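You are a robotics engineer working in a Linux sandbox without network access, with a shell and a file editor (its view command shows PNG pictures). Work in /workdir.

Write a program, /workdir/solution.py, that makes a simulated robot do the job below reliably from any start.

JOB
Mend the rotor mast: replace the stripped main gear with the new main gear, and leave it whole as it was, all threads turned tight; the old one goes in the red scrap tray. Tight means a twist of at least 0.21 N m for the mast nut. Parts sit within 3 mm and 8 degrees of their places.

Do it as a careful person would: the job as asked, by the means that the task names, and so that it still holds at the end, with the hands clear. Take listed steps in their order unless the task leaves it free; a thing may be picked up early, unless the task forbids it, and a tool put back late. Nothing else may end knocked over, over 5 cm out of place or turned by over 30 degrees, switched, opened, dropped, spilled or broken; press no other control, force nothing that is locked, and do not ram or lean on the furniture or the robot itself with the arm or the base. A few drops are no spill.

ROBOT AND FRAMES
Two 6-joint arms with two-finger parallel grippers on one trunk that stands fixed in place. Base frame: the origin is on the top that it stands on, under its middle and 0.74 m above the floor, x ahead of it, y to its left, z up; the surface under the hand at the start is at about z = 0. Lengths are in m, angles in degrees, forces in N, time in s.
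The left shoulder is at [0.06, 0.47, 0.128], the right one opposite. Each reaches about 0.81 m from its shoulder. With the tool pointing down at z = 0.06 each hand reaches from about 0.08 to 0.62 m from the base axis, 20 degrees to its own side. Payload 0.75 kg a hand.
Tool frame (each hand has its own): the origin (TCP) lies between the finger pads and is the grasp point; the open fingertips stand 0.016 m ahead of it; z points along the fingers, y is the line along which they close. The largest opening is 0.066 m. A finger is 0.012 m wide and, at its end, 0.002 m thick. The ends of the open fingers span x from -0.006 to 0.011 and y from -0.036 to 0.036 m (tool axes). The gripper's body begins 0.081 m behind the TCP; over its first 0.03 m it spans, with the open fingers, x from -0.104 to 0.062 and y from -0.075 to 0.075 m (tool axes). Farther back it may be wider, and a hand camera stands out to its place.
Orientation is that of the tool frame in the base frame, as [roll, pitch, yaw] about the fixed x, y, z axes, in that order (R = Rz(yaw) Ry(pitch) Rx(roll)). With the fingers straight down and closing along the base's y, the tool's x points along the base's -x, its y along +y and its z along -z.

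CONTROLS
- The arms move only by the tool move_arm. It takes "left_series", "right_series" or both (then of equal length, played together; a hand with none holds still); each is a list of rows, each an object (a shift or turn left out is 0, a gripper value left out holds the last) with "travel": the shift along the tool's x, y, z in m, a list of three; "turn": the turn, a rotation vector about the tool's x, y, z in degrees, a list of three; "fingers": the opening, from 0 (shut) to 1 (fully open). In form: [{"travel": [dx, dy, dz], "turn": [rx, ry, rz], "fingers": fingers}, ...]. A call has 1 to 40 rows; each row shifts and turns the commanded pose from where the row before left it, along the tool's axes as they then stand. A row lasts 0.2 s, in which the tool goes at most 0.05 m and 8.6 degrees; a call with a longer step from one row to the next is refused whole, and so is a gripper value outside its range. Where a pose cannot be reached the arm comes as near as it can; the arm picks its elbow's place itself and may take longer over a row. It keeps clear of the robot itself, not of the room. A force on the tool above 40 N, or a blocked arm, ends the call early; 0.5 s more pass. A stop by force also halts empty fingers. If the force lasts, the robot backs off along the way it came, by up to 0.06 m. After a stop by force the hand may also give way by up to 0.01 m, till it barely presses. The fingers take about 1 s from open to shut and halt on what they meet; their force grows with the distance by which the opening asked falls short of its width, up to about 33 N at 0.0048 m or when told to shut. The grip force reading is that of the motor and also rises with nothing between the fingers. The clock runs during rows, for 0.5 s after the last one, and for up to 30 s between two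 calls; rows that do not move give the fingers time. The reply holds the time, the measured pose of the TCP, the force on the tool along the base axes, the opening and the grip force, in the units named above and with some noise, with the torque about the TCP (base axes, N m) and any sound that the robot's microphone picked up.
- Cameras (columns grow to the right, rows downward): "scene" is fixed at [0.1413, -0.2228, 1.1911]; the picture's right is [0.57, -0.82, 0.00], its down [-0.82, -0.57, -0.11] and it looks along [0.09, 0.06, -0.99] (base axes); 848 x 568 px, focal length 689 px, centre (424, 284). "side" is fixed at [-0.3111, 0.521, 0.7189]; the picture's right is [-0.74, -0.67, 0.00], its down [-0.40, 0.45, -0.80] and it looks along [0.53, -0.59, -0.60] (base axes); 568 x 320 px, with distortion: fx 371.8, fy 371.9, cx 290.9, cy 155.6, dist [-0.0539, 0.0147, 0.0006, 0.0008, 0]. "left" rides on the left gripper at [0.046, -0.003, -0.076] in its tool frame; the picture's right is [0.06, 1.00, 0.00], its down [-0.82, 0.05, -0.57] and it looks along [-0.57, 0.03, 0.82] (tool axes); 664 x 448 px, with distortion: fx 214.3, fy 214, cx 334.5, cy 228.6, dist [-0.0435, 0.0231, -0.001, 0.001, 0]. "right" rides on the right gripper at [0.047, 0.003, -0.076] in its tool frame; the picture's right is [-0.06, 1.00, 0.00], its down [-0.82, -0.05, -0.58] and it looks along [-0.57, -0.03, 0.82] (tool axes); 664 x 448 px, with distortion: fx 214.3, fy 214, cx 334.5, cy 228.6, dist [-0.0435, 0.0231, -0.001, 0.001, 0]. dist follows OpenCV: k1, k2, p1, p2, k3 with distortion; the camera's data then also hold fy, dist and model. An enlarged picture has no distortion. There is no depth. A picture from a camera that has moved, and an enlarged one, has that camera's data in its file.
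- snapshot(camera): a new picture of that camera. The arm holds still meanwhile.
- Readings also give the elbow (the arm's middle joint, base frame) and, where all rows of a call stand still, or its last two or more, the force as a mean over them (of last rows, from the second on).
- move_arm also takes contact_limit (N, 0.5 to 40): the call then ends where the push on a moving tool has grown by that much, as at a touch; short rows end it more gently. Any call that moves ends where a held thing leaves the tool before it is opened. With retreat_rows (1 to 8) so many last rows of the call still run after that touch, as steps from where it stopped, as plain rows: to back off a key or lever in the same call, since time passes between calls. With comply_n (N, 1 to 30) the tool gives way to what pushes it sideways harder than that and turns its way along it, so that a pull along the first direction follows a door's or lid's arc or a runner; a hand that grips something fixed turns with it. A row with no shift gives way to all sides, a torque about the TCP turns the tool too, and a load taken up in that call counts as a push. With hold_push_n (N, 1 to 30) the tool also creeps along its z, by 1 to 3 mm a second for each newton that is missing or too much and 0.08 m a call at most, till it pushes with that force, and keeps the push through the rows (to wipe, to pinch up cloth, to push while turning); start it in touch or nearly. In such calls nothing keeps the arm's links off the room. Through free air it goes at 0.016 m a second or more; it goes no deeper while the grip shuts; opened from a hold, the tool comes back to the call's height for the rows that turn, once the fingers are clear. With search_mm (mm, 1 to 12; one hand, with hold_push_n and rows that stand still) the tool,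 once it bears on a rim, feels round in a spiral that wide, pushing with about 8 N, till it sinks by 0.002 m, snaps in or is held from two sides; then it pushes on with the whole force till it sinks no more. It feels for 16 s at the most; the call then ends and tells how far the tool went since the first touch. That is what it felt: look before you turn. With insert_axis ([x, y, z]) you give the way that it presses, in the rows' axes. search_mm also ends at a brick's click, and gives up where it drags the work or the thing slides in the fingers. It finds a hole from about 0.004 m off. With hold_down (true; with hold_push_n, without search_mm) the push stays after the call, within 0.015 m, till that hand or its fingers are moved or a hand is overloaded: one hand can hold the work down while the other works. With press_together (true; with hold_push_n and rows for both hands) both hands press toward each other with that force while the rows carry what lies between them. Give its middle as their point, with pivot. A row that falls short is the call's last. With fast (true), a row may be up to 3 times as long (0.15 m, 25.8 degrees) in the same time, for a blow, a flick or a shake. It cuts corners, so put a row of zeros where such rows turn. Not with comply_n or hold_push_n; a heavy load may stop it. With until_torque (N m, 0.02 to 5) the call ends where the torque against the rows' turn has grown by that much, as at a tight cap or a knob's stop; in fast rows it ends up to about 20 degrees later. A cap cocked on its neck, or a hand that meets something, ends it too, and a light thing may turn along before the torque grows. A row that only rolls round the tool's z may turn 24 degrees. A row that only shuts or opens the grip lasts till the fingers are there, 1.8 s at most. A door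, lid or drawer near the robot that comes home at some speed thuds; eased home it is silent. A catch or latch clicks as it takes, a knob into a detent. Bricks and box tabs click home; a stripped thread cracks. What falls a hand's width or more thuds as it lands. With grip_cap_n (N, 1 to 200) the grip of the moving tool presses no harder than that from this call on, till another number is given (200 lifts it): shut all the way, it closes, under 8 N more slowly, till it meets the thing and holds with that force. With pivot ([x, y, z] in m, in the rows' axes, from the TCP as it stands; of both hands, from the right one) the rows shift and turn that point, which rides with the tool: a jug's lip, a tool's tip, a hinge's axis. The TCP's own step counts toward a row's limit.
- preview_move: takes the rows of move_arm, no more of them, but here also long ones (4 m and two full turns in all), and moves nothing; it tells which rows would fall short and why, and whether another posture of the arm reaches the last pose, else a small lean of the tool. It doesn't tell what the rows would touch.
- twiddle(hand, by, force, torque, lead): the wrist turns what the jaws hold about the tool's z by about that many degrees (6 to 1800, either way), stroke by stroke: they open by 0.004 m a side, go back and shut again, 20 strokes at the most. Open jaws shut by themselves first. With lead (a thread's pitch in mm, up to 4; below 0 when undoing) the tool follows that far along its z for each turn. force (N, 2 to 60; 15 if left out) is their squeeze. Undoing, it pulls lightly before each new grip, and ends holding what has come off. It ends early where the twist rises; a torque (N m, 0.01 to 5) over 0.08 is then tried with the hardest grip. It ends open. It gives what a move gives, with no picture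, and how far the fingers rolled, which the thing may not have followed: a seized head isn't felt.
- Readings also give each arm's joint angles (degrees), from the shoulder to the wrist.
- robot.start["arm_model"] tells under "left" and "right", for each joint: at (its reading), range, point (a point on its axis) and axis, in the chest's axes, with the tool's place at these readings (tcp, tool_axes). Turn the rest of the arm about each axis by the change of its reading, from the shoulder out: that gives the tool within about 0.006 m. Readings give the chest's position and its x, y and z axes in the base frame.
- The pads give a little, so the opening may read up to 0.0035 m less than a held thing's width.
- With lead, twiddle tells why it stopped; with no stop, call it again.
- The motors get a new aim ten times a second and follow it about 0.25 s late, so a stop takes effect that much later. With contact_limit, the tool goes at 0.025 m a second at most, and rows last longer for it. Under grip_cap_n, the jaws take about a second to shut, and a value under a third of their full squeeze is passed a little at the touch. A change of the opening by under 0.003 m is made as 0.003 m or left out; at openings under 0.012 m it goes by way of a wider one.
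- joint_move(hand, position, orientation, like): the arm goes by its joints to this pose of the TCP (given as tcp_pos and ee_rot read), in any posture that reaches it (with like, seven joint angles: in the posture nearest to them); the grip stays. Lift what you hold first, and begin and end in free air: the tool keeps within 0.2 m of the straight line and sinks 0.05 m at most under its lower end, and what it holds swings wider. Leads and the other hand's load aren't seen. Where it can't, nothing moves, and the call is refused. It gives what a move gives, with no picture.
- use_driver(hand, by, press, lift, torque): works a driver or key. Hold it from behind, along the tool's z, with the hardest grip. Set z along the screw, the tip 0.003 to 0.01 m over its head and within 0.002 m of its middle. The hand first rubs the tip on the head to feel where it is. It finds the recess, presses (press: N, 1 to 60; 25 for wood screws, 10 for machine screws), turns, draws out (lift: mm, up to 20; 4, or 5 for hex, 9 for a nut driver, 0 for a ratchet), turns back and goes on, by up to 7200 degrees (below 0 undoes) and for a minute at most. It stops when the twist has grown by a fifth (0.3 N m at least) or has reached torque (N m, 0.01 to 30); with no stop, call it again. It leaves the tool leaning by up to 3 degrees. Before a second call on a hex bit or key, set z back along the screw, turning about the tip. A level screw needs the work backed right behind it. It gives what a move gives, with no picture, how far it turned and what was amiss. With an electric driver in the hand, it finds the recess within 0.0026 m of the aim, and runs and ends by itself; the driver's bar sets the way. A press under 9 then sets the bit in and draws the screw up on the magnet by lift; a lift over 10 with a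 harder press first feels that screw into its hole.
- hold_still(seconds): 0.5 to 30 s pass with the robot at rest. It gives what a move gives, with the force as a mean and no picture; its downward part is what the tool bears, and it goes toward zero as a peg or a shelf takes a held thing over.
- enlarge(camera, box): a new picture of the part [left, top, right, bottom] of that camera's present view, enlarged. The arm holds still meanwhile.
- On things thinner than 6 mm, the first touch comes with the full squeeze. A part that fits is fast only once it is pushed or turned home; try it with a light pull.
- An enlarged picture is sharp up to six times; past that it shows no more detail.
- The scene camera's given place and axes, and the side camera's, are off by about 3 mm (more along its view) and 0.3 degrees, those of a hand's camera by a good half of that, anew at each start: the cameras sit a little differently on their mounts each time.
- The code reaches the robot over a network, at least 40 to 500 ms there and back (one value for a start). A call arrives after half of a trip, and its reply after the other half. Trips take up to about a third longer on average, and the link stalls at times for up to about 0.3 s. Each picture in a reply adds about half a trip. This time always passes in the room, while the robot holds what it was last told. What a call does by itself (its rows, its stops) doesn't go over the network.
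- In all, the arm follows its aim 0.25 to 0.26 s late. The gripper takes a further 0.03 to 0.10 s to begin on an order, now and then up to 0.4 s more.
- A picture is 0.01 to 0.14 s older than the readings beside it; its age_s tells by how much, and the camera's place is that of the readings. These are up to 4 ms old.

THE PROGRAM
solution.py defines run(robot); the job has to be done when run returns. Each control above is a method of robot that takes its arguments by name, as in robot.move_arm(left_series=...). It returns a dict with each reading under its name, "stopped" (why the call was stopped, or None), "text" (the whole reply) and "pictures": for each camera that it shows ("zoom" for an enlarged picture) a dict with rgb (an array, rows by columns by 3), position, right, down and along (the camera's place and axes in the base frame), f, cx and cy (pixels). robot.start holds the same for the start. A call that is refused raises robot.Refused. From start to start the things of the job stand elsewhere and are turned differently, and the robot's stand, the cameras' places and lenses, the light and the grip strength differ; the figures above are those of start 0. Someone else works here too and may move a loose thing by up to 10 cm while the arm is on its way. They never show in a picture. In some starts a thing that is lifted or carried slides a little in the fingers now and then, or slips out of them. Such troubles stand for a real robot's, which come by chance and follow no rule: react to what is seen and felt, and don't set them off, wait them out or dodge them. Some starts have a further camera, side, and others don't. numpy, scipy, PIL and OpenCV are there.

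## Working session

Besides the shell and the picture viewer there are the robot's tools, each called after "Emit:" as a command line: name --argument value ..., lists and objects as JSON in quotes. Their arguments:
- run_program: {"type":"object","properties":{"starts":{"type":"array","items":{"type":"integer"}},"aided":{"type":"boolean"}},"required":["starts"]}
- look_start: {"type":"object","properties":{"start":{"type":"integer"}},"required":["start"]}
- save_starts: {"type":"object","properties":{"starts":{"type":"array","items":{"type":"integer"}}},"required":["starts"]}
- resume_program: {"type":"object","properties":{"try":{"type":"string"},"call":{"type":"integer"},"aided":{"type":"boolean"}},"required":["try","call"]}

Start 0 reads:
t: 0.0
left_tcp_pos: [0.282, 0.0703, 0.309]
left_ee_rot: [179.3, -0.3, 179.9]
left_wrist_force: [-0.6, 0.8, -1.4]
left_moment: [0.01, 0.02, 0.03]
left_width: 0.0661
left_finger_force: 0.0
left_joint angles: [61.0, 29.6, 0.0, 30.6, 0.0, 120.6, 60.9]
left_elbow: [0.157, 0.2951, 0.36]
right_tcp_pos: [0.2887, -0.2053, 0.3107]
right_ee_rot: [-179.6, -0.5, -179.8]
right_wrist_force: [-0.5, -0.9, 0.4]
right_moment: [0.0, 0.0, 0.01]
right_width: 0.0661
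right_finger_force: 0.0
right_joint angles: [49.1, 0.7, 0.0, 73.2, 0.1, 106.7, 49.0]
right_elbow: [0.102, -0.422, 0.427]
chest position: [-0.0001, -0.0, 0.1278]
chest axes: [[1.0, 0.0004, 0.0], [-0.0004, 1.0, 0.0], [0.0, 0.0, 1.0]]
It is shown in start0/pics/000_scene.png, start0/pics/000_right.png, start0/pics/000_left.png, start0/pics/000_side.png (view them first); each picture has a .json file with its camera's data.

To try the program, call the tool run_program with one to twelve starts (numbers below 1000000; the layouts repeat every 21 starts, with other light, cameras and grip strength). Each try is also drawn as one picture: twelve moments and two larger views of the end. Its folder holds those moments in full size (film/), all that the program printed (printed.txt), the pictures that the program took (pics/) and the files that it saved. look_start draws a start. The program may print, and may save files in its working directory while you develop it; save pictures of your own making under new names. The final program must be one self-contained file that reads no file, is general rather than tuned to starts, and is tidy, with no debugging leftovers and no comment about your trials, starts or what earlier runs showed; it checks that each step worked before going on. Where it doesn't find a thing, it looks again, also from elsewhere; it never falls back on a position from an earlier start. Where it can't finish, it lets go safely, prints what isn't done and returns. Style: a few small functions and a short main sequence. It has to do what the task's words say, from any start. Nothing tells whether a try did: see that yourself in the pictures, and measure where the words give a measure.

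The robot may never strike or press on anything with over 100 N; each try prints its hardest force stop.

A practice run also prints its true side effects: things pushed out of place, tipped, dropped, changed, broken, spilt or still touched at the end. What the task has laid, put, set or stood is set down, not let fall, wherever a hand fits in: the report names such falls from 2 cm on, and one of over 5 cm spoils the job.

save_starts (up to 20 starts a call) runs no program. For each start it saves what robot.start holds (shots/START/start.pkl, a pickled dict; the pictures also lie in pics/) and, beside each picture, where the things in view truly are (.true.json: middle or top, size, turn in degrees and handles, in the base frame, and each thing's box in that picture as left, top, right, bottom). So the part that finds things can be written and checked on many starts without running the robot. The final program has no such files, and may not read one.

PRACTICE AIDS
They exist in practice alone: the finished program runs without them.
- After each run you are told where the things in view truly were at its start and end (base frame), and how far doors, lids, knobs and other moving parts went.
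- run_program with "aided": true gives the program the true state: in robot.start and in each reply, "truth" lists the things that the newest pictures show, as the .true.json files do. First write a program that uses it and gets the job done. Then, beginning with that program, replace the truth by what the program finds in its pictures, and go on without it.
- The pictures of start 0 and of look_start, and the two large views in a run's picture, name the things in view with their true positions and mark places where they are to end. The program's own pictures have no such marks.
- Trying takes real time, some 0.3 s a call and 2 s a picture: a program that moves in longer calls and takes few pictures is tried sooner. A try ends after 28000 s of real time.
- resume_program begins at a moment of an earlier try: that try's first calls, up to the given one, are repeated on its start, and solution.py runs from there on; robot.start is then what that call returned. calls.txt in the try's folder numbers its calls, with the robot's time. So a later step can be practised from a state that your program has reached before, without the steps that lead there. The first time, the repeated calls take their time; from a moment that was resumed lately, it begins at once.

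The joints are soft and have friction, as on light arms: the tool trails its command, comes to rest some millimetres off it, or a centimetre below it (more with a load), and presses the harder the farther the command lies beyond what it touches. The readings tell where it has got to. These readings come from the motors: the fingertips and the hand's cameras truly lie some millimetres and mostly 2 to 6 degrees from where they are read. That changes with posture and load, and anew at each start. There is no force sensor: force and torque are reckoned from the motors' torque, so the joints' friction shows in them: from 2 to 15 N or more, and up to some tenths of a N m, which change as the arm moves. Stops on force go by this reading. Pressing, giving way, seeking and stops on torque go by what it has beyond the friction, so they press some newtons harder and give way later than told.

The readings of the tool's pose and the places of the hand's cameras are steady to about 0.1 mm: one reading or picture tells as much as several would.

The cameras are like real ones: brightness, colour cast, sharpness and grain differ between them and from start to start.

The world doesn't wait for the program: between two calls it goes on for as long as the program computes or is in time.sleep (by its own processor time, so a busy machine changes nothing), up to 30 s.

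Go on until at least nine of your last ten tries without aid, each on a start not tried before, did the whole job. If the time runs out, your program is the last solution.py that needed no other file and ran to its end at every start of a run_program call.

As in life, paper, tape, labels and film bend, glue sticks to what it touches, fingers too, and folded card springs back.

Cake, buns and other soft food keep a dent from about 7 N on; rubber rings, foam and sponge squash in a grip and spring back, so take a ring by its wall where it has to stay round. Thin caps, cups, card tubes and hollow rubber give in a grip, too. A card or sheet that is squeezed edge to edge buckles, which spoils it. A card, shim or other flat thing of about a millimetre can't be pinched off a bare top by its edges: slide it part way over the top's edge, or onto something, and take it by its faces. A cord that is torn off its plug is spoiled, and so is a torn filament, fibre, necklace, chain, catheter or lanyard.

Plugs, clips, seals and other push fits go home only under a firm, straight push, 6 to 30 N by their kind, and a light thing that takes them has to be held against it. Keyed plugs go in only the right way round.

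```bash
cd /workdir; ls -laR . | head -50; cat start0/pics/*.json; nproc; python3 -V
```

```text
.:
total 16
drwxr-xr-x  4 agent agent 4096 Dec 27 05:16 .
drwxr-xr-x 22 root  root  4096 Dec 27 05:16 ..
drwxr-xr-x  2 agent agent 4096 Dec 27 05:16 pics
drwxr-xr-x  3 agent agent 4096 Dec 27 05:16 start0

./pics:
total 8
drwxr-xr-x 2 agent agent 4096 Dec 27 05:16 .
drwxr-xr-x 4 agent agent 4096 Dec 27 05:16 ..

./start0:
total 12
drwxr-xr-x 3 agent agent 4096 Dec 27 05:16 .
drwxr-xr-x 4 agent agent 4096 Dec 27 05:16 ..
drwxr-xr-x 2 agent agent 4096 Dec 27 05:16 pics

./start0/pics:
total 1680
drwxr-xr-x 2 agent agent   4096 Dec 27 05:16 .
drwxr-xr-x 3 agent agent   4096 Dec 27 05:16 ..
-rw-r--r-- 1 agent agent    275 Jan  1  1970 000_left.json
-rw-r--r-- 1 agent agent 344138 Jan  1  1970 000_left.png
-rw-r--r-- 1 agent agent    277 Jan  1  1970 000_right.json
-rw-r--r-- 1 agent agent 381834 Jan  1  1970 000_right.png
-rw-r--r-- 1 agent agent    199 Jan  1  1970 000_scene.json
-rw-r--r-- 1 agent agent 661373 Jan  1  1970 000_scene.png
-rw-r--r-- 1 agent agent    276 Jan  1  1970 000_side.json
-rw-r--r-- 1 agent agent 297366 Jan  1  1970 000_side.png
{"position": [0.2363, 0.0664, 0.3845], "right": [-0.0593, 0.9982, 0.0111], "down": [0.8198, 0.0424, 0.5712], "along": [0.5696, 0.0429, -0.8207], "f": 214.3, "cx": 334.5, "cy": 228.6, "fy": 214.0, "dist": [-0.0435, 0.0231, -0.001, 0.001, 0], "model": "radial", "age_s": 0.034}{"position": [0.2411, -0.2017, 0.3869], "right": [0.0563, 0.9984, -0.0081], "down": [0.8211, -0.0416, 0.5693], "along": [0.568, -0.0386, -0.8221], "f": 214.3, "cx": 334.5, "cy": 228.6, "fy": 214.0, "dist": [-0.0435, 0.0231, -0.001, 0.001, 0], "model": "radial", "age_s": 0.048}{"position": [0.1413, -0.2228, 1.1911], "right": [0.5703, -0.8214, 0.0], "down": [-0.8168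, -0.5671, -0.1057], "along": [0.0868, 0.0603, -0.9944], "f": 688.8, "cx": 424.0, "cy": 284.0, "age_s": 0.124}{"position": [-0.3111, 0.521, 0.7189], "right": [-0.7446, -0.6675, 0.0], "down": [-0.402, 0.4484, -0.7983], "along": [0.5329, -0.5944, -0.6022], "f": 371.8, "cx": 290.9, "cy": 155.6, "fy": 371.9, "dist": [-0.0539, 0.0147, 0.0006, 0.0008, 0], "model": "radial", "age_s": 0.069}2
Python 3.13.15
```

View /workdir/start0/pics/000_scene.png

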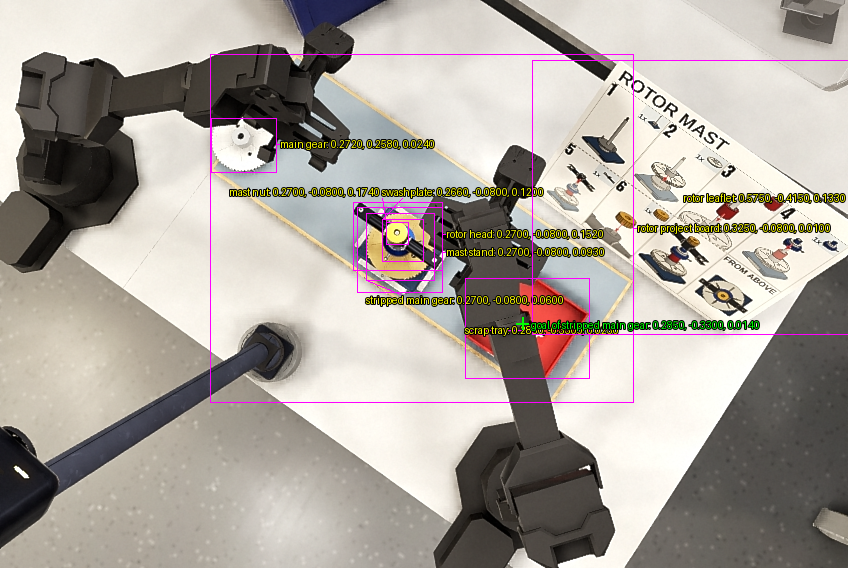

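View /workdir/start0/pics/000_right.png

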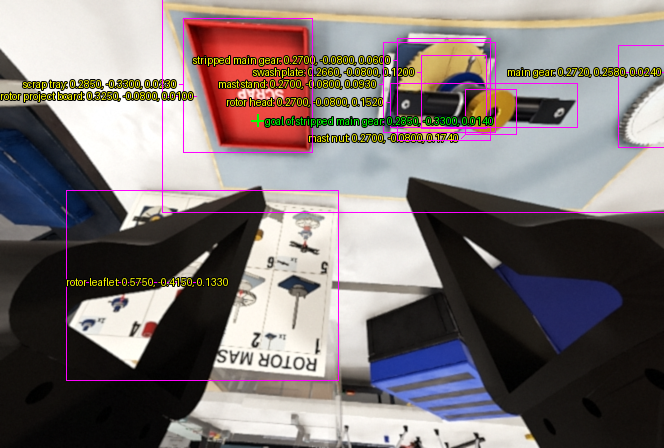

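View /workdir/start0/pics/000_left.png

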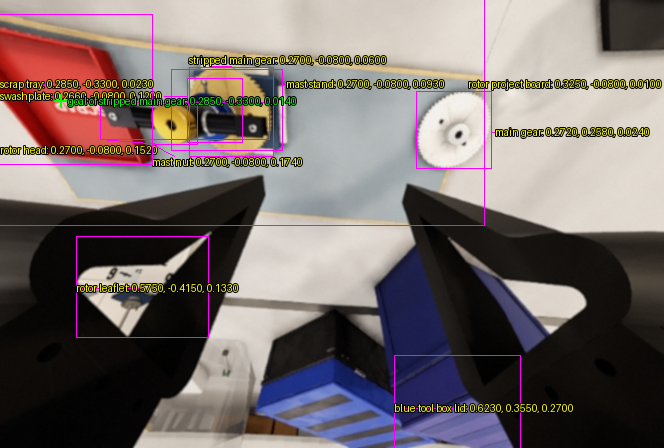

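View /workdir/start0/pics/000_side.png

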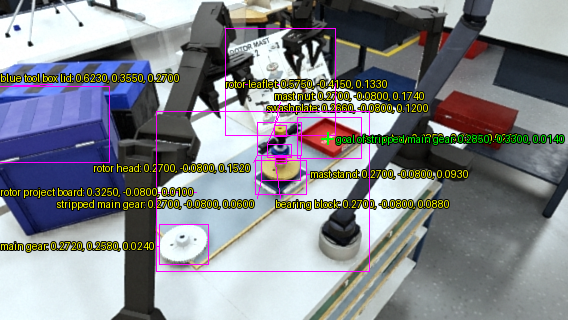

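Emit:
save_starts --starts '[0,1,2,3,4,5,6,7,8,9,10,11,12,13,14,15,16,17,18,19]'

```text
shots/0: start.pkl, pics/000_scene.true.json, pics/000_right.true.json, pics/000_left.true.json, pics/000_side.true.json
shots/1: start.pkl, pics/000_scene.true.json, pics/000_right.true.json, pics/000_left.true.json, pics/000_side.true.json
shots/2: start.pkl, pics/000_scene.true.json, pics/000_right.true.json, pics/000_left.true.json, pics/000_side.true.json
shots/3: start.pkl, pics/000_scene.true.json, pics/000_right.true.json, pics/000_left.true.json, pics/000_side.true.json
shots/4: start.pkl, pics/000_scene.true.json, pics/000_right.true.json, pics/000_left.true.json, pics/000_side.true.json
shots/5: start.pkl, pics/000_scene.true.json, pics/000_right.true.json, pics/000_left.true.json, pics/000_side.true.json
shots/6: start.pkl, pics/000_scene.true.json, pics/000_right.true.json, pics/000_left.true.json, pics/000_side.true.json
shots/7: start.pkl, pics/000_scene.true.json, pics/000_right.true.json, pics/000_left.true.json, pics/000_side.true.json
shots/8: start.pkl, pics/000_scene.true.json, pics/000_right.true.json, pics/000_left.true.json, pics/000_side.true.json
shots/9: start.pkl, pics/000_scene.true.json, pics/000_right.true.json, pics/000_left.true.json, pics/000_side.true.json
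shots/10: start.pkl, pics/000_scene.true.json, pics/000_right.true.json, pics/000_left.true.json, pics/000_side.true.json
shots/11: start.pkl, pics/000_scene.true.json, pics/000_right.true.json, pics/000_left.true.json, pics/000_side.true.json
shots/12: start.pkl, pics/000_scene.true.json, pics/000_right.true.json, pics/000_left.true.json, pics/000_side.true.json
shots/13: start.pkl, pics/000_scene.true.json, pics/000_right.true.json, pics/000_left.true.json, pics/000_side.true.json
shots/14: start.pkl, pics/000_scene.true.json, pics/000_right.true.json, pics/000_left.true.json, pics/000_side.true.json
shots/15: start.pkl, pics/000_scene.true.json, pics/000_right.true.json, pics/000_left.true.json, pics/000_side.true.json
shots/16: start.pkl, pics/000_scene.true.json, pics/000_right.true.json, pics/000_left.true.json, pics/000_side.true.json
shots/17: start.pkl, pics/000_scene.true.json, pics/000_right.true.json, pics/000_left.true.json, pics/000_side.true.json
shots/18: start.pkl, pics/000_scene.true.json, pics/000_right.true.json, pics/000_left.true.json, pics/000_side.true.json
shots/19: start.pkl, pics/000_scene.true.json, pics/000_right.true.json, pics/000_left.true.json, pics/000_side.true.json
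```

```bash
cd /workdir; ls -R shots/0; cat shots/0/pics/000_scene.true.json; echo; python3 -c "
import pickle
d=pickle.load(open('shots/0/start.pkl','rb'))
for k,v in d.items():
    if k=='pictures':
        for c,p in v.items(): print(c,{a:(b if a!='rgb' else b.shape) for a,b in p.items()})
    else: print(k,repr(v))
"
```

```text
shots/0:
pics
start.pkl

shots/0/pics:
000_left.json
000_left.png
000_left.true.json
000_right.json
000_right.png
000_right.true.json
000_scene.json
000_scene.png
000_scene.true.json
000_side.json
000_side.png
000_side.true.json
{"time_s": 0.0, "things": [{"name": "main gear", "centre": [0.272, 0.258, 0.024], "size": [0.112, 0.112, 0.028], "yaw": -121.0, "tilt": 0, "foot_top_z": [0.01, 0.038], "box": [211, 118, 276, 172]}, {"name": "bearing block", "centre": [0.27, -0.08, 0.088], "size": [0.03, 0.03, 0.028], "yaw": -90.0, "tilt": 0, "foot_top_z": [0.074, 0.102]}, {"name": "swashplate", "centre": [0.266, -0.08, 0.12], "size": [0.061, 0.06, 0.036], "yaw": -90.0, "tilt": 0, "foot_top_z": [0.102, 0.138], "box": [382, 219, 423, 261]}, {"name": "rotor head", "centre": [0.27, -0.08, 0.152], "size": [0.154, 0.032, 0.029], "yaw": -90.0, "tilt": 0, "foot_top_z": [0.138, 0.167], "box": [353, 202, 442, 270]}, {"name": "mast nut", "centre": [0.27, -0.08, 0.174], "size": [0.032, 0.032, 0.014], "yaw": -90.0, "tilt": 0, "foot_top_z": [0.167, 0.181], "box": [386, 222, 408, 244]}, {"name": "stripped main gear", "centre": [0.27, -0.08, 0.06], "size": [0.112, 0.112, 0.028], "yaw": -90.0, "tilt": 0, "foot_top_z": [0.046, 0.074], "box": [366, 213, 434, 280]}, {"name": "red scrap tray inside", "top": [0.285, -0.33, 0.014], "size": [0.14, 0.14], "yaw": -90.0}, {"name": "mast stand", "centre": [0.27, -0.08, 0.093], "size": [0.12, 0.1, 0.165], "yaw": -90.0, "tilt":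 0, "foot_top_z": [0.01, 0.175], "box": [357, 207, 442, 292]}, {"name": "scrap tray", "centre": [0.285, -0.33, 0.023], "size": [0.15, 0.15, 0.025], "yaw": -90.0, "tilt": 0, "foot_top_z": [0.01, 0.035], "box": [465, 278, 589, 378]}, {"name": "rotor project board", "centre": [0.325, -0.08, 0.01], "size": [0.72, 0.26, 0.019], "yaw": -90.0, "tilt": 0, "foot_top_z": [0.0, 0.019], "box": [210, 54, 633, 402]}, {"name": "rotor leaflet", "centre": [0.575, -0.415, 0.133], "size": [0.42, 0.193, 0.265], "yaw": -92.0, "tilt": 0, "foot_top_z": [0.0, 0.265], "box": [532, 60, 848, 334]}, {"name": "blue tool box lid", "centre": [0.623, 0.355, 0.27], "handles": [[0.703, 0.289, 0.273]], "moves": "turns", "axis": [-0.42, -0.91, 0.0], "pivot": [0.538, 0.395, 0.23], "now": -0.0, "shut_open": [0.0, 100.0]}]}
stopped None
text 't: 0.0\nleft_tcp_pos: [0.282, 0.0703, 0.309]\nleft_ee_rot: [179.3, -0.3, 179.9]\nleft_wrist_force: [-0.6, 0.8, -1.4]\nleft_moment: [0.01, 0.02, 0.03]\nleft_width: 0.0661\nleft_finger_force: 0.0\nleft_joint angles: [61.0, 29.6, 0.0, 30.6, 0.0, 120.6, 60.9]\nleft_elbow: [0.157, 0.2951, 0.36]\nright_tcp_pos: [0.2887, -0.2053, 0.3107]\nright_ee_rot: [-179.6, -0.5, -179.8]\nright_wrist_force: [-0.5, -0.9, 0.4]\nright_moment: [0.0, 0.0, 0.01]\nright_width: 0.0661\nright_finger_force: 0.0\nright_joint angles: [49.1, 0.7, 0.0, 73.2, 0.1, 106.7, 49.0]\nright_elbow: [0.102, -0.422, 0.427]\nchest position: [-0.0001, -0.0, 0.1278]\nchest axes: [[1.0, 0.0004, 0.0], [-0.0004, 1.0, 0.0], [0.0, 0.0, 1.0]]'
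t 0.0
left_tcp_pos [0.282, 0.0703, 0.309]
left_ee_rot [179.3, -0.3, 179.9]
left_wrist_force [-0.6, 0.8, -1.4]
left_moment [0.01, 0.02, 0.03]
left_width 0.0661
left_finger_force 0.0
left_joint angles [61.0, 29.6, 0.0, 30.6, 0.0, 120.6, 60.9]
left_elbow [0.157, 0.2951, 0.36]
right_tcp_pos [0.2887, -0.2053, 0.3107]
right_ee_rot [-179.6, -0.5, -179.8]
right_wrist_force [-0.5, -0.9, 0.4]
right_moment [0.0, 0.0, 0.01]
right_width 0.0661
right_finger_force 0.0
right_joint angles [49.1, 0.7, 0.0, 73.2, 0.1, 106.7, 49.0]
right_elbow [0.102, -0.422, 0.427]
chest position [-0.0001, -0.0, 0.1278]
chest axes [[1.0, 0.0004, 0.0], [-0.0004, 1.0, 0.0], [0.0, 0.0, 1.0]]
scene {'position': array([ 0.1413, -0.2228,  1.1911]), 'right': array([ 0.5703, -0.8214,  0.    ]), 'down': array([-0.8168, -0.5671, -0.1057]), 'along': array([ 0.0868,  0.0603, -0.9944]), 'f': 688.8, 'cx': 424.0, 'cy': 284.0, 'age_s': 0.124, 'rgb': (568, 848, 3)}
right {'position': array([ 0.2411, -0.2017,  0.3869]), 'right': array([ 0.0563,  0.9984, -0.0081]), 'down': array([ 0.8211, -0.0416,  0.5693]), 'along': array([ 0.568 , -0.0386, -0.8221]), 'f': 214.3, 'cx': 334.5, 'cy': 228.6, 'fy': 214.0, 'dist': array([-0.0435,  0.0231, -0.001 ,  0.001 ,  0.    ]), 'model': 'radial', 'age_s': 0.048, 'rgb': (448, 664, 3)}
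left {'position': array([0.2363, 0.0664, 0.3845]), 'right': array([-0.0593,  0.9982,  0.0111]), 'down': array([0.8198, 0.0424, 0.5712]), 'along': array([ 0.5696,  0.0429, -0.8207]), 'f': 214.3, 'cx': 334.5, 'cy': 228.6, 'fy': 214.0, 'dist': array([-0.0435,  0.0231, -0.001 ,  0.001 ,  0.    ]), 'model': 'radial', 'age_s': 0.034, 'rgb': (448, 664, 3)}
side {'position': array([-0.3111,  0.521 ,  0.7189]), 'right': array([-0.7446, -0.6675,  0.    ]), 'down': array([-0.402 ,  0.4484, -0.7983]), 'along': array([ 0.5329, -0.5944, -0.6022]), 'f': 371.8, 'cx': 290.9, 'cy': 155.6, 'fy': 371.9, 'dist': array([-0.0539,  0.0147,  0.0006,  0.0008,  0.    ]), 'model': 'radial', 'age_s': 0.069, 'rgb': (320, 568, 3)}
arm_model {'left': {'at': [60.97, 29.56, 0.0, 30.62, 0.01, 120.58, 60.86], 'range': [[-175.0, 175.0], [-104.0, 70.0], [0.0, 0.0], [2.0, 178.0], [-175.0, 175.0], [-105.0, 126.0], [-175.0, 175.0]], 'point': [[0.06, 0.47, -0.048], [0.06, 0.47, 0.0], [0.06, 0.47, 0.0], [0.1569, 0.2953, 0.2316], [0.2411, 0.1436, 0.3311], [0.2832, 0.0677, 0.3808], [0.2826, 0.0689, 0.2761]], 'axis': [[0.0, 0.0, -1.0], [0.8744, 0.4853, 0.0], [0.0, 0.0, 0.0], [0.8744, 0.4853, 0.0], [-0.421, 0.7586, -0.4973], [0.8744, 0.4852, -0.0002], [0.0066, -0.0115, 0.9999]], 'slides': [False, False, False, False, False, False, False], 'tcp': [0.282, 0.07, 0.1811], 'tool_axes': [[-1.0, 0.0013, 0.0058], [0.0014, 0.9999, 0.0115], [-0.0058, 0.0115, -0.9999]]}, 'right': {'at': [49.14, 0.75, 0.0, 73.16, 0.13, 106.72, 48.98], 'range': [[-175.0, 175.0], [-104.0, 70.0], [0.0, 0.0], [2.0, 178.0], [-175.0, 175.0], [-105.0, 126.0], [-175.0, 175.0]], 'point': [[0.06, -0.47, -0.048], [0.06, -0.47, 0.0], [0.06, -0.47, 0.0], [0.1015, -0.422, 0.2992], [0.2272, -0.2767, 0.3547], [0.2901, -0.204, 0.3824], [0.2892, -0.2047, 0.2777]],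 'axis': [[0.0, 0.0, 1.0], [-0.7563, 0.6542, 0.0], [0.0, 0.0, 0.0], [-0.7563, 0.6542, 0.0], [0.6286, 0.7266, 0.2772], [-0.7567, 0.6538, 0.0022], [-0.0088, -0.0069, -0.9999]], 'slides': [False, False, False, False, False, False, False], 'tcp': [0.2884, -0.2054, 0.1827], 'tool_axes': [[-1.0, -0.0025, 0.008], [-0.0026, 1.0, -0.0069], [-0.008, -0.0069, -0.9999]]}}
```

View /workdir/shots/0/pics/000_scene.png

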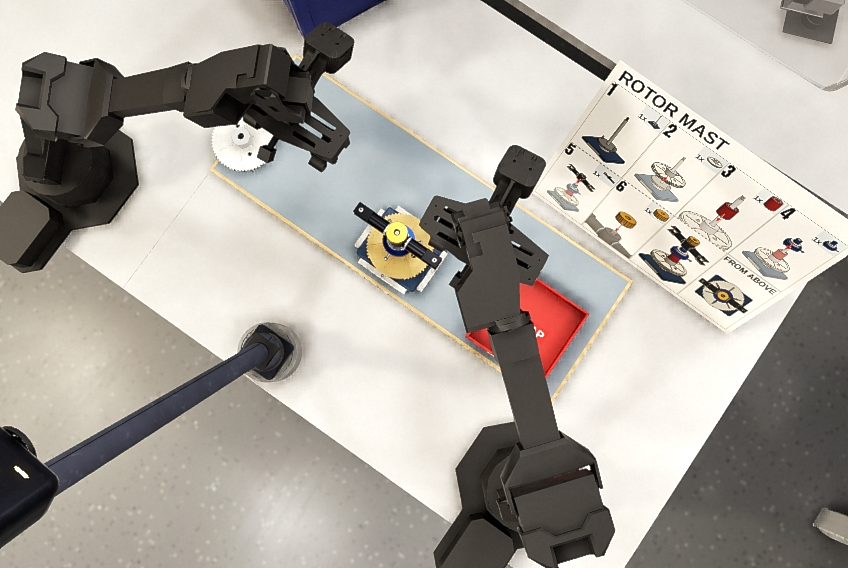

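```bash
cd /workdir; mkdir -p dev; cat > dev/lay.py <<'E'
import json,pickle,glob
from PIL import Image
for s in range(20):
    d=pickle.load(open(f'shots/{s}/start.pkl','rb'))
    th={}
    for f in glob.glob(f'shots/{s}/pics/*.true.json'):
        for t in json.load(open(f))['things']: th[t['name']]=t
    print('---',s,list(d['pictures']), 'L',d['left_tcp_pos'],'R',d['right_tcp_pos'],'cam',d['pictures']['scene']['position'],d['pictures']['scene']['f'], d['pictures']['scene']['rgb'].shape, 'sh', d['arm_model']['left']['point'][1], d['chest position'])
    for n,t in th.items():
        if 'centre' in t and 'size' in t: print('   ',n,t['centre'],t['size'],t['yaw'])
        else: print('   ',n,t.get('centre'),t.get('top'))
ims=[Image.open(f'shots/{s}/pics/000_scene.png').resize((636,426)) for s in range(20)]
for k in range(0,20,6):
    W=Image.new('RGB',(636*3,426*2))
    for i,im in enumerate(ims[k:k+6]): W.paste(im,(636*(i%3),426*(i//3)))
    W.save(f'dev/m{k}.png')
E
python3 dev/lay.py | head -150
```

```text
--- 0 ['scene', 'right', 'left', 'side'] L [0.282, 0.0703, 0.309] R [0.2887, -0.2053, 0.3107] cam [ 0.1413 -0.2228  1.1911] 688.8 (568, 848, 3) sh [0.06, 0.47, 0.0] [-0.0001, -0.0, 0.1278]
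    main gear [0.272, 0.258, 0.024] [0.112, 0.112, 0.028] -121.0
    bearing block [0.27, -0.08, 0.088] [0.03, 0.03, 0.028] -90.0
    swashplate [0.266, -0.08, 0.12] [0.061, 0.06, 0.036] -90.0
    rotor head [0.27, -0.08, 0.152] [0.154, 0.032, 0.029] -90.0
    mast nut [0.27, -0.08, 0.174] [0.032, 0.032, 0.014] -90.0
    stripped main gear [0.27, -0.08, 0.06] [0.112, 0.112, 0.028] -90.0
    red scrap tray inside None [0.285, -0.33, 0.014]
    mast stand [0.27, -0.08, 0.093] [0.12, 0.1, 0.165] -90.0
    scrap tray [0.285, -0.33, 0.023] [0.15, 0.15, 0.025] -90.0
    rotor project board [0.325, -0.08, 0.01] [0.72, 0.26, 0.019] -90.0
    rotor leaflet [0.575, -0.415, 0.133] [0.42, 0.193, 0.265] -92.0
    blue tool box lid [0.623, 0.355, 0.27] None
--- 1 ['scene', 'right', 'left', 'side'] L [0.3973, 0.4704, 0.3064] R [0.3146, -0.2761, 0.3113] cam [-0.0218 -0.3763  1.1801] 756.8 (568, 848, 3) sh [0.06, 0.47, 0.0] [0.0002, -0.0002, 0.128]
    main gear [0.284, 0.22, 0.024] [0.112, 0.112, 0.028] 128.0
    bearing block [0.27, -0.08, 0.088] [0.03, 0.03, 0.028] -90.0
    swashplate [0.266, -0.08, 0.12] [0.061, 0.06, 0.036] -90.0
    rotor head [0.27, -0.08, 0.152] [0.154, 0.032, 0.029] -90.0
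    mast nut [0.27, -0.08, 0.174] [0.032, 0.032, 0.014] -90.0
    stripped main gear [0.27, -0.08, 0.06] [0.112, 0.112, 0.028] -90.0
    red scrap tray inside None [0.285, -0.33, 0.014]
    blue tool box lid [0.623, 0.355, 0.27] None
    scrap tray [0.285, -0.33, 0.023] [0.15, 0.15, 0.025] -90.0
    blue tool box [0.631, 0.352, 0.115] [0.26, 0.2, 0.23] 65.0
    mast stand [0.27, -0.08, 0.093] [0.12, 0.1, 0.165] -90.0
    rotor project board [0.325, -0.08, 0.01] [0.72, 0.26, 0.019] -90.0
    rotor leaflet [0.568, -0.426, 0.133] [0.42, 0.193, 0.265] -90.0
--- 2 ['scene', 'right', 'left', 'side'] L [0.2868, 0.0569, 0.309] R [0.2821, -0.2138, 0.3106] cam [-0.0455 -0.1157  1.4928] 780.3 (568, 848, 3) sh [0.06, 0.47, 0.0] [0.0, -0.0001, 0.1281]
    main gear [0.266, 0.19, 0.024] [0.112, 0.112, 0.028] -150.0
    bearing block [0.27, -0.08, 0.088] [0.03, 0.03, 0.028] -90.0
    swashplate [0.266, -0.08, 0.12] [0.061, 0.06, 0.036] -90.0
    rotor head [0.27, -0.08, 0.152] [0.154, 0.032, 0.029] -90.0
    mast nut [0.27, -0.08, 0.174] [0.032, 0.032, 0.014] -90.0
    stripped main gear [0.27, -0.08, 0.06] [0.112, 0.112, 0.028] -90.0
    red scrap tray inside None [0.285, -0.33, 0.014]
    mast stand [0.27, -0.08, 0.093] [0.12, 0.1, 0.165] -90.0
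    scrap tray [0.285, -0.33, 0.023] [0.15, 0.15, 0.025] -90.0
    rotor project board [0.325, -0.08, 0.01] [0.72, 0.26, 0.019] -90.0
    rotor leaflet [0.603, -0.393, 0.133] [0.42, 0.193, 0.265] -90.0
--- 3 ['scene', 'right', 'left', 'side'] L [0.2841, 0.0608, 0.3118] R [0.2767, -0.2213, 0.3113] cam [-0.0367 -0.2653  1.1289] 764.8 (568, 848, 3) sh [0.06, 0.47, 0.0] [-0.0, 0.0, 0.128]
    main gear [0.331, 0.207, 0.024] [0.112, 0.112, 0.028] -52.0
    bearing block [0.27, -0.08, 0.088] [0.03, 0.03, 0.028] -90.0
    swashplate [0.266, -0.08, 0.12] [0.061, 0.06, 0.036] -90.0
    rotor head [0.27, -0.08, 0.152] [0.154, 0.032, 0.029] -90.0
    mast nut [0.27, -0.08, 0.174] [0.032, 0.032, 0.014] -90.0
    stripped main gear [0.27, -0.08, 0.06] [0.112, 0.112, 0.028] -90.0
    red scrap tray inside None [0.285, -0.33, 0.014]
    scrap tray [0.285, -0.33, 0.023] [0.15, 0.15, 0.025] -90.0
    mast stand [0.27, -0.08, 0.093] [0.12, 0.1, 0.165] -90.0
    rotor project board [0.325, -0.08, 0.01] [0.72, 0.26, 0.019] -90.0
    rotor leaflet [0.584, -0.395, 0.133] [0.42, 0.193, 0.265] -88.0
--- 4 ['scene', 'right', 'left', 'side'] L [0.3966, 0.4702, 0.3071] R [0.273, -0.2259, 0.3114] cam [-0.2118  0.008   1.5403] 780.3 (568, 848, 3) sh [0.06, 0.47, 0.0] [-0.0001, 0.0, 0.1279]
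    main gear [0.248, 0.151, 0.024] [0.112, 0.112, 0.028] -162.0
    swashplate [0.266, -0.08, 0.12] [0.061, 0.06, 0.036] -90.0
    rotor head [0.27, -0.08, 0.152] [0.154, 0.032, 0.029] -90.0
    mast nut [0.27, -0.08, 0.174] [0.032, 0.032, 0.014] -90.0
    stripped main gear [0.27, -0.08, 0.06] [0.112, 0.112, 0.028] -90.0
    red scrap tray inside None [0.285, -0.33, 0.014]
    blue tool box lid [0.623, 0.355, 0.27] None
    scrap tray [0.285, -0.33, 0.023] [0.15, 0.15, 0.025] -90.0
    mast stand [0.27, -0.08, 0.093] [0.12, 0.1, 0.165] -90.0
    blue tool box [0.63, 0.352, 0.115] [0.26, 0.2, 0.23] 65.0
    rotor project board [0.325, -0.08, 0.01] [0.72, 0.26, 0.019] -90.0
    blue tool box latch [0.748, 0.392, 0.237] None
    rotor leaflet [0.579, -0.397, 0.133] [0.42, 0.193, 0.265] -87.0
--- 5 ['scene', 'right', 'left', 'side'] L [0.3005, 0.47, 0.326] R [0.2794, -0.2183, 0.3115] cam [-0.0087 -0.0932  1.2204] 654.4 (568, 848, 3) sh [0.06, 0.47, 0.0] [-0.0001, 0.0001, 0.1281]
    main gear [0.321, 0.23, 0.024] [0.112, 0.112, 0.028] -158.0
    bearing block [0.27, -0.08, 0.088] [0.03, 0.03, 0.028] -90.0
    swashplate [0.266, -0.08, 0.12] [0.061, 0.06, 0.036] -90.0
    rotor head [0.27, -0.08, 0.152] [0.154, 0.032, 0.029] -90.0
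    mast nut [0.27, -0.08, 0.174] [0.032, 0.032, 0.014] -90.0
    stripped main gear [0.27, -0.08, 0.06] [0.112, 0.112, 0.028] -90.0
    red scrap tray inside None [0.285, -0.33, 0.014]
    mast stand [0.27, -0.08, 0.093] [0.12, 0.1, 0.165] -90.0
    scrap tray [0.285, -0.33, 0.023] [0.15, 0.15, 0.025] -90.0
    rotor project board [0.325, -0.08, 0.01] [0.72, 0.26, 0.019] -90.0
    blue tool box lid [0.623, 0.355, 0.27] None
    blue tool box [0.631, 0.352, 0.115] [0.26, 0.2, 0.23] 65.0
    rotor leaflet [0.607, -0.39, 0.133] [0.42, 0.193, 0.265] -91.0
--- 6 ['scene', 'right', 'left', 'side'] L [0.3002, 0.4702, 0.326] R [0.3112, -0.2802, 0.3114] cam [ 1.0000e-04 -1.7600e-02  1.2257e+00] 621.0 (568, 848, 3) sh [0.06, 0.47, 0.0] [-0.0, -0.0001, 0.1279]
    main gear [0.25, 0.235, 0.024] [0.112, 0.112, 0.028] 139.0
    swashplate [0.266, -0.08, 0.12] [0.061, 0.06, 0.036] -90.0
    rotor head [0.27, -0.08, 0.152] [0.154, 0.032, 0.029] -90.0
    mast nut [0.27, -0.08, 0.174] [0.032, 0.032, 0.014] -90.0
    stripped main gear [0.27, -0.08, 0.06] [0.112, 0.112, 0.028] -90.0
    red scrap tray inside None [0.285, -0.33, 0.014]
    scrap tray [0.285, -0.33, 0.023] [0.15, 0.15, 0.025] -90.0
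    blue tool box lid [0.623, 0.355, 0.27] None
    mast stand [0.27, -0.08, 0.093] [0.12, 0.1, 0.165] -90.0
    rotor project board [0.325, -0.08, 0.01] [0.72, 0.26, 0.019] -90.0
    rotor leaflet [0.591, -0.408, 0.133] [0.42, 0.193, 0.265] -95.0
    blue tool box [0.63, 0.352, 0.115] [0.26, 0.2, 0.23] 65.0
--- 7 ['scene', 'right', 'left', 'side'] L [0.397, 0.4706, 0.3059] R [0.2899, -0.2039, 0.3109] cam [-0.0383  0.0146  1.245 ] 611.0 (568, 848, 3) sh [0.06, 0.47, 0.0] [0.0, 0.0001, 0.128]
    main gear [0.188, 0.172, 0.023] [0.112, 0.112, 0.028] 89.0
    bearing block [0.27, -0.08, 0.088] [0.03, 0.03, 0.028] -90.0
    swashplate [0.266, -0.08, 0.12] [0.061, 0.06, 0.036] -90.0
    rotor head [0.27, -0.08, 0.152] [0.154, 0.032, 0.029] -90.0
    mast nut [0.27, -0.08, 0.174] [0.032, 0.032, 0.014] -90.0
    stripped main gear [0.27, -0.08, 0.06] [0.112, 0.112, 0.028] -90.0
    red scrap tray inside None [0.285, -0.33, 0.014]
    blue tool box lid [0.623, 0.355, 0.27] None
    mast stand [0.27, -0.08, 0.093] [0.12, 0.1, 0.165] -90.0
    scrap tray [0.285, -0.33, 0.023] [0.15, 0.15, 0.025] -90.0
    blue tool box [0.63, 0.352, 0.115] [0.26, 0.2, 0.23] 65.0
    rotor project board [0.325, -0.08, 0.01] [0.72, 0.26, 0.019] -90.0
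    rotor leaflet [0.597, -0.406, 0.133] [0.42, 0.193, 0.265] -92.0
--- 8 ['scene', 'right', 'left', 'side'] L [0.397, 0.4704, 0.3052] R [0.3135, -0.2778, 0.311] cam [-0.1694 -0.0718  1.5279] 780.3 (568, 848, 3) sh [0.06, 0.47, 0.0] [0.0003, -0.0001, 0.128]
    main gear [0.295, 0.183, 0.024] [0.112, 0.112, 0.028] -123.0
    bearing block [0.27, -0.08, 0.088] [0.03, 0.03, 0.028] -90.0
    swashplate [0.266, -0.08, 0.12] [0.061, 0.06, 0.036] -90.0
    rotor head [0.27, -0.08, 0.152] [0.154, 0.032, 0.029] -90.0
    mast nut [0.27, -0.08, 0.174] [0.032, 0.032, 0.014] -90.0
    stripped main gear [0.27, -0.08, 0.06] [0.112, 0.112, 0.028] -90.0
    red scrap tray inside None [0.285, -0.33, 0.014]
    blue tool box lid [0.623, 0.355, 0.27] None
    scrap tray [0.285, -0.33, 0.023] [0.15, 0.15, 0.025] -90.0
    blue tool box [0.631, 0.352, 0.115] [0.26, 0.2, 0.23] 65.0
    mast stand [0.27, -0.08, 0.093] [0.12, 0.1, 0.165] -90.0
    rotor project board [0.325, -0.08, 0.01] [0.72, 0.26, 0.019] -90.0
    rotor leaflet [0.592, -0.403, 0.133] [0.42, 0.193, 0.265] -96.0
--- 9 ['scene', 'right', 'left', 'side'] L [0.3971, 0.4708, 0.3064] R [0.3158, -0.2751, 0.3112] cam [-0.0198 -0.1396  1.2241] 642.6 (568, 848, 3) sh [0.06, 0.47, 0.0] [0.0001, -0.0, 0.1279]
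    main gear [0.253, 0.191, 0.024] [0.112, 0.112, 0.028] -146.0
    bearing block [0.27, -0.08, 0.088] [0.03, 0.03, 0.028] -90.0
    swashplate [0.266, -0.08, 0.12] [0.061, 0.06, 0.036] -90.0
    rotor head [0.27, -0.08, 0.152] [0.154, 0.032, 0.029] -90.0
    mast nut [0.27, -0.08, 0.174] [0.032, 0.032, 0.014] -90.0
    stripped main gear [0.27, -0.08, 0.06] [0.112, 0.112, 0.028] -90.0
    red scrap tray inside None [0.285, -0.33, 0.014]
    blue tool box lid [0.623, 0.355, 0.27] None
    scrap tray [0.285, -0.33, 0.023] [0.15, 0.15, 0.025] -90.0
    blue tool box [0.631, 0.352, 0.115] [0.26, 0.2, 0.23] 65.0
    mast stand [0.27, -0.08, 0.093] [0.12, 0.1, 0.165] -90.0
    rotor project board [0.325, -0.08, 0.01] [0.72, 0.26, 0.019] -90.0
    rotor leaflet [0.591, -0.388, 0.133] [0.42, 0.193, 0.265] -86.0
--- 10 ['scene', 'right', 'left', 'side'] L [0.3972, 0.4699, 0.3055] R [0.3105, -0.2805, 0.3114] cam [0.1861 0.0511 1.2586] 679.4 (568, 848, 3) sh [0.06, 0.47, 0.0] [0.0, -0.0001, 0.128]
    main gear [0.337, 0.191, 0.024] [0.112, 0.112, 0.028] 11.0
    swashplate [0.266, -0.08, 0.12] [0.061, 0.06, 0.036] -90.0
    rotor head [0.27, -0.08, 0.152] [0.154, 0.032, 0.029] -90.0
    mast nut [0.27, -0.08, 0.174] [0.032, 0.032, 0.014] -90.0
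    stripped main gear [0.27, -0.08, 0.06] [0.112, 0.112, 0.028] -90.0
    red scrap tray inside None [0.285, -0.33, 0.014]
    blue tool box lid [0.623, 0.355, 0.27] None
    scrap tray [0.285, -0.33, 0.023] [0.15, 0.15, 0.025] -90.0
    blue tool box [0.63, 0.352, 0.115] [0.26, 0.2, 0.23] 65.0
    mast stand [0.27, -0.08, 0.093] [0.12, 0.1, 0.165] -90.0
    rotor project board [0.325, -0.08, 0.01] [0.72, 0.26, 0.019] -90.0
    blue tool box latch [0.748, 0.392, 0.237] None
    rotor leaflet [0.614, -0.392, 0.133] [0.42, 0.193, 0.265] -89.0
--- 11 ['scene', 'right', 'left', 'side'] L [0.3004, 0.4704, 0.3258] R [0.2784, -0.2198, 0.3116] cam [-0.0524 -0.0294  1.2539] 630.2 (568, 848, 3) sh [0.06, 0.47, 0.0] [0.0, -0.0, 0.1281]
    main gear [0.188, 0.206, 0.023] [0.112, 0.112, 0.028] -154.0Exception ignored on flushing sys.stdout:
BrokenPipeError: [Errno 32] Broken pipe
```

View /workdir/dev/m0.png

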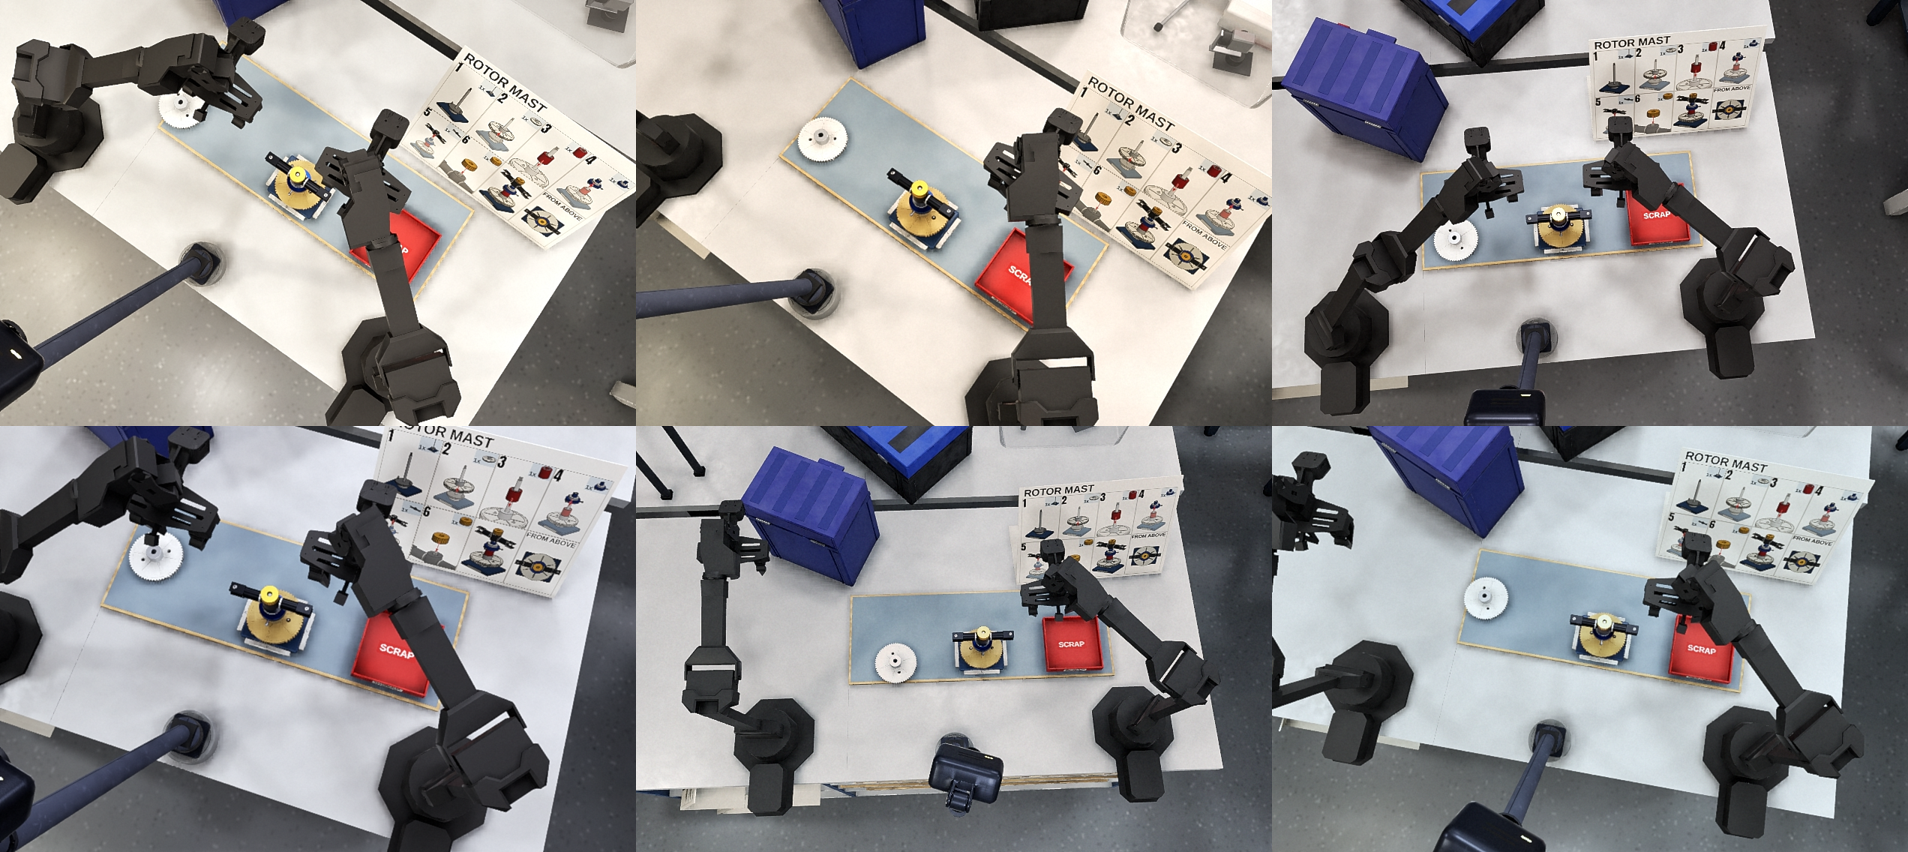

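```bash
cd /workdir; cat > dev/lay2.py <<'E'
import json,pickle,glob,sys
for s in sorted(int(x.split('/')[1]) for x in glob.glob('shots/*')):
    d=pickle.load(open(f'shots/{s}/start.pkl','rb'))
    th={}
    for f in glob.glob(f'shots/{s}/pics/*.true.json'):
        for t in json.load(open(f))['things']: th[t['name']]=t
    g=lambda n:(th[n]['centre'],th[n].get('yaw'),th[n].get('tilt')) if n in th else None
    print(s,len(d['pictures']),'gear',g('main gear'),'nut',g('mast nut'),'tray',g('scrap tray')[0], 'L',d['left_tcp_pos'][:2],d['left_ee_rot'],'sh',d['arm_model']['right']['point'][1], [n for n in th if n not in ('main gear','bearing block','swashplate','rotor head','mast nut','stripped main gear','red scrap tray inside','mast stand','scrap tray','rotor project board','rotor leaflet') and 'tool box' not in n])
E
python3 dev/lay2.py
```

```text
0 4 gear ([0.272, 0.258, 0.024], -121.0, 0) nut ([0.27, -0.08, 0.174], -90.0, 0) tray [0.285, -0.33, 0.023] L [0.282, 0.0703] [179.3, -0.3, 179.9] sh [0.06, -0.47, 0.0] []
1 4 gear ([0.284, 0.22, 0.024], 128.0, 0) nut ([0.27, -0.08, 0.174], -90.0, 0) tray [0.285, -0.33, 0.023] L [0.3973, 0.4704] [-179.9, -0.6, 179.9] sh [0.06, -0.47, 0.0] []
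2 4 gear ([0.266, 0.19, 0.024], -150.0, 0) nut ([0.27, -0.08, 0.174], -90.0, 0) tray [0.285, -0.33, 0.023] L [0.2868, 0.0569] [-179.5, 0.3, 180.0] sh [0.06, -0.47, 0.0] []
3 4 gear ([0.331, 0.207, 0.024], -52.0, 0) nut ([0.27, -0.08, 0.174], -90.0, 0) tray [0.285, -0.33, 0.023] L [0.2841, 0.0608] [179.8, 0.0, 180.0] sh [0.06, -0.47, 0.0] []
4 4 gear ([0.248, 0.151, 0.024], -162.0, 0) nut ([0.27, -0.08, 0.174], -90.0, 0) tray [0.285, -0.33, 0.023] L [0.3966, 0.4702] [179.9, -0.5, -179.9] sh [0.06, -0.47, 0.0] []
5 4 gear ([0.321, 0.23, 0.024], -158.0, 0) nut ([0.27, -0.08, 0.174], -90.0, 0) tray [0.285, -0.33, 0.023] L [0.3005, 0.47] [179.8, -0.4, 179.6] sh [0.06, -0.47, 0.0] []
6 4 gear ([0.25, 0.235, 0.024], 139.0, 0) nut ([0.27, -0.08, 0.174], -90.0, 0) tray [0.285, -0.33, 0.023] L [0.3002, 0.4702] [180.0, -0.4, 179.9] sh [0.06, -0.47, 0.0] []
7 4 gear ([0.188, 0.172, 0.023], 89.0, 9) nut ([0.27, -0.08, 0.174], -90.0, 0) tray [0.285, -0.33, 0.023] L [0.397, 0.4706] [179.9, -0.6, 179.9] sh [0.06, -0.47, 0.0] []
8 4 gear ([0.295, 0.183, 0.024], -123.0, 0) nut ([0.27, -0.08, 0.174], -90.0, 0) tray [0.285, -0.33, 0.023] L [0.397, 0.4704] [179.9, -0.6, 179.9] sh [0.06, -0.47, 0.0] []
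9 4 gear ([0.253, 0.191, 0.024], -146.0, 0) nut ([0.27, -0.08, 0.174], -90.0, 0) tray [0.285, -0.33, 0.023] L [0.3971, 0.4708] [-180.0, -0.6, 179.9] sh [0.06, -0.47, 0.0] []
10 4 gear ([0.337, 0.191, 0.024], 11.0, 0) nut ([0.27, -0.08, 0.174], -90.0, 0) tray [0.285, -0.33, 0.023] L [0.3972, 0.4699] [179.9, -0.6, -179.9] sh [0.06, -0.47, 0.0] []
11 4 gear ([0.188, 0.206, 0.023], -154.0, 9) nut ([0.27, -0.08, 0.174], -90.0, 0) tray [0.285, -0.33, 0.023] L [0.3004, 0.4704] [179.9, -0.4, 179.8] sh [0.06, -0.47, 0.0] []
12 4 gear ([0.231, 0.144, 0.024], -115.0, 0) nut ([0.27, -0.08, 0.174], -90.0, 0) tray [0.285, -0.33, 0.023] L [0.3972, 0.4707] [179.9, -0.6, 179.9] sh [0.06, -0.47, 0.0] []
13 4 gear ([0.287, 0.22, 0.024], 71.0, 0) nut ([0.27, -0.08, 0.174], -90.0, 0) tray [0.285, -0.33, 0.023] L [0.3003, 0.47] [179.9, -0.4, -179.9] sh [0.06, -0.47, 0.0] []
14 4 gear ([0.228, 0.168, 0.024], 48.0, 0) nut ([0.27, -0.08, 0.174], -90.0, 0) tray [0.285, -0.33, 0.023] L [0.397, 0.4698] [179.8, -0.5, -179.9] sh [0.06, -0.47, 0.0] []
15 4 gear ([0.321, 0.178, 0.024], 168.0, 0) nut ([0.27, -0.03, 0.174], -90.0, 0) tray [0.285, -0.28, 0.023] L [0.3969, 0.4701] [180.0, -0.6, 179.9] sh [0.06, -0.47, 0.0] []
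16 4 gear ([0.3, 0.149, 0.024], -25.0, 0) nut ([0.27, -0.08, 0.174], -90.0, 0) tray [0.285, -0.33, 0.023] L [0.397, 0.4696] [179.9, -0.5, -180.0] sh [0.06, -0.47, 0.0] []
17 4 gear ([0.208, 0.071, 0.024], -70.0, 0) nut ([0.27, -0.08, 0.174], -90.0, 0) tray [0.285, -0.33, 0.023] L [0.3968, 0.4705] [180.0, -0.5, 179.9] sh [0.06, -0.47, 0.0] []
18 4 gear ([0.211, 0.145, 0.024], -74.0, 0) nut ([0.27, -0.08, 0.174], -90.0, 0) tray [0.285, -0.33, 0.023] L [0.3003, 0.4697] [179.9, -0.4, -180.0] sh [0.06, -0.47, 0.0] []
19 4 gear ([0.186, 0.215, 0.023], 94.0, 9) nut ([0.27, -0.08, 0.174], -90.0, 0) tray [0.285, -0.33, 0.023] L [0.288, 0.0535] [-178.7, 0.7, 180.0] sh [0.06, -0.47, 0.0] []
```

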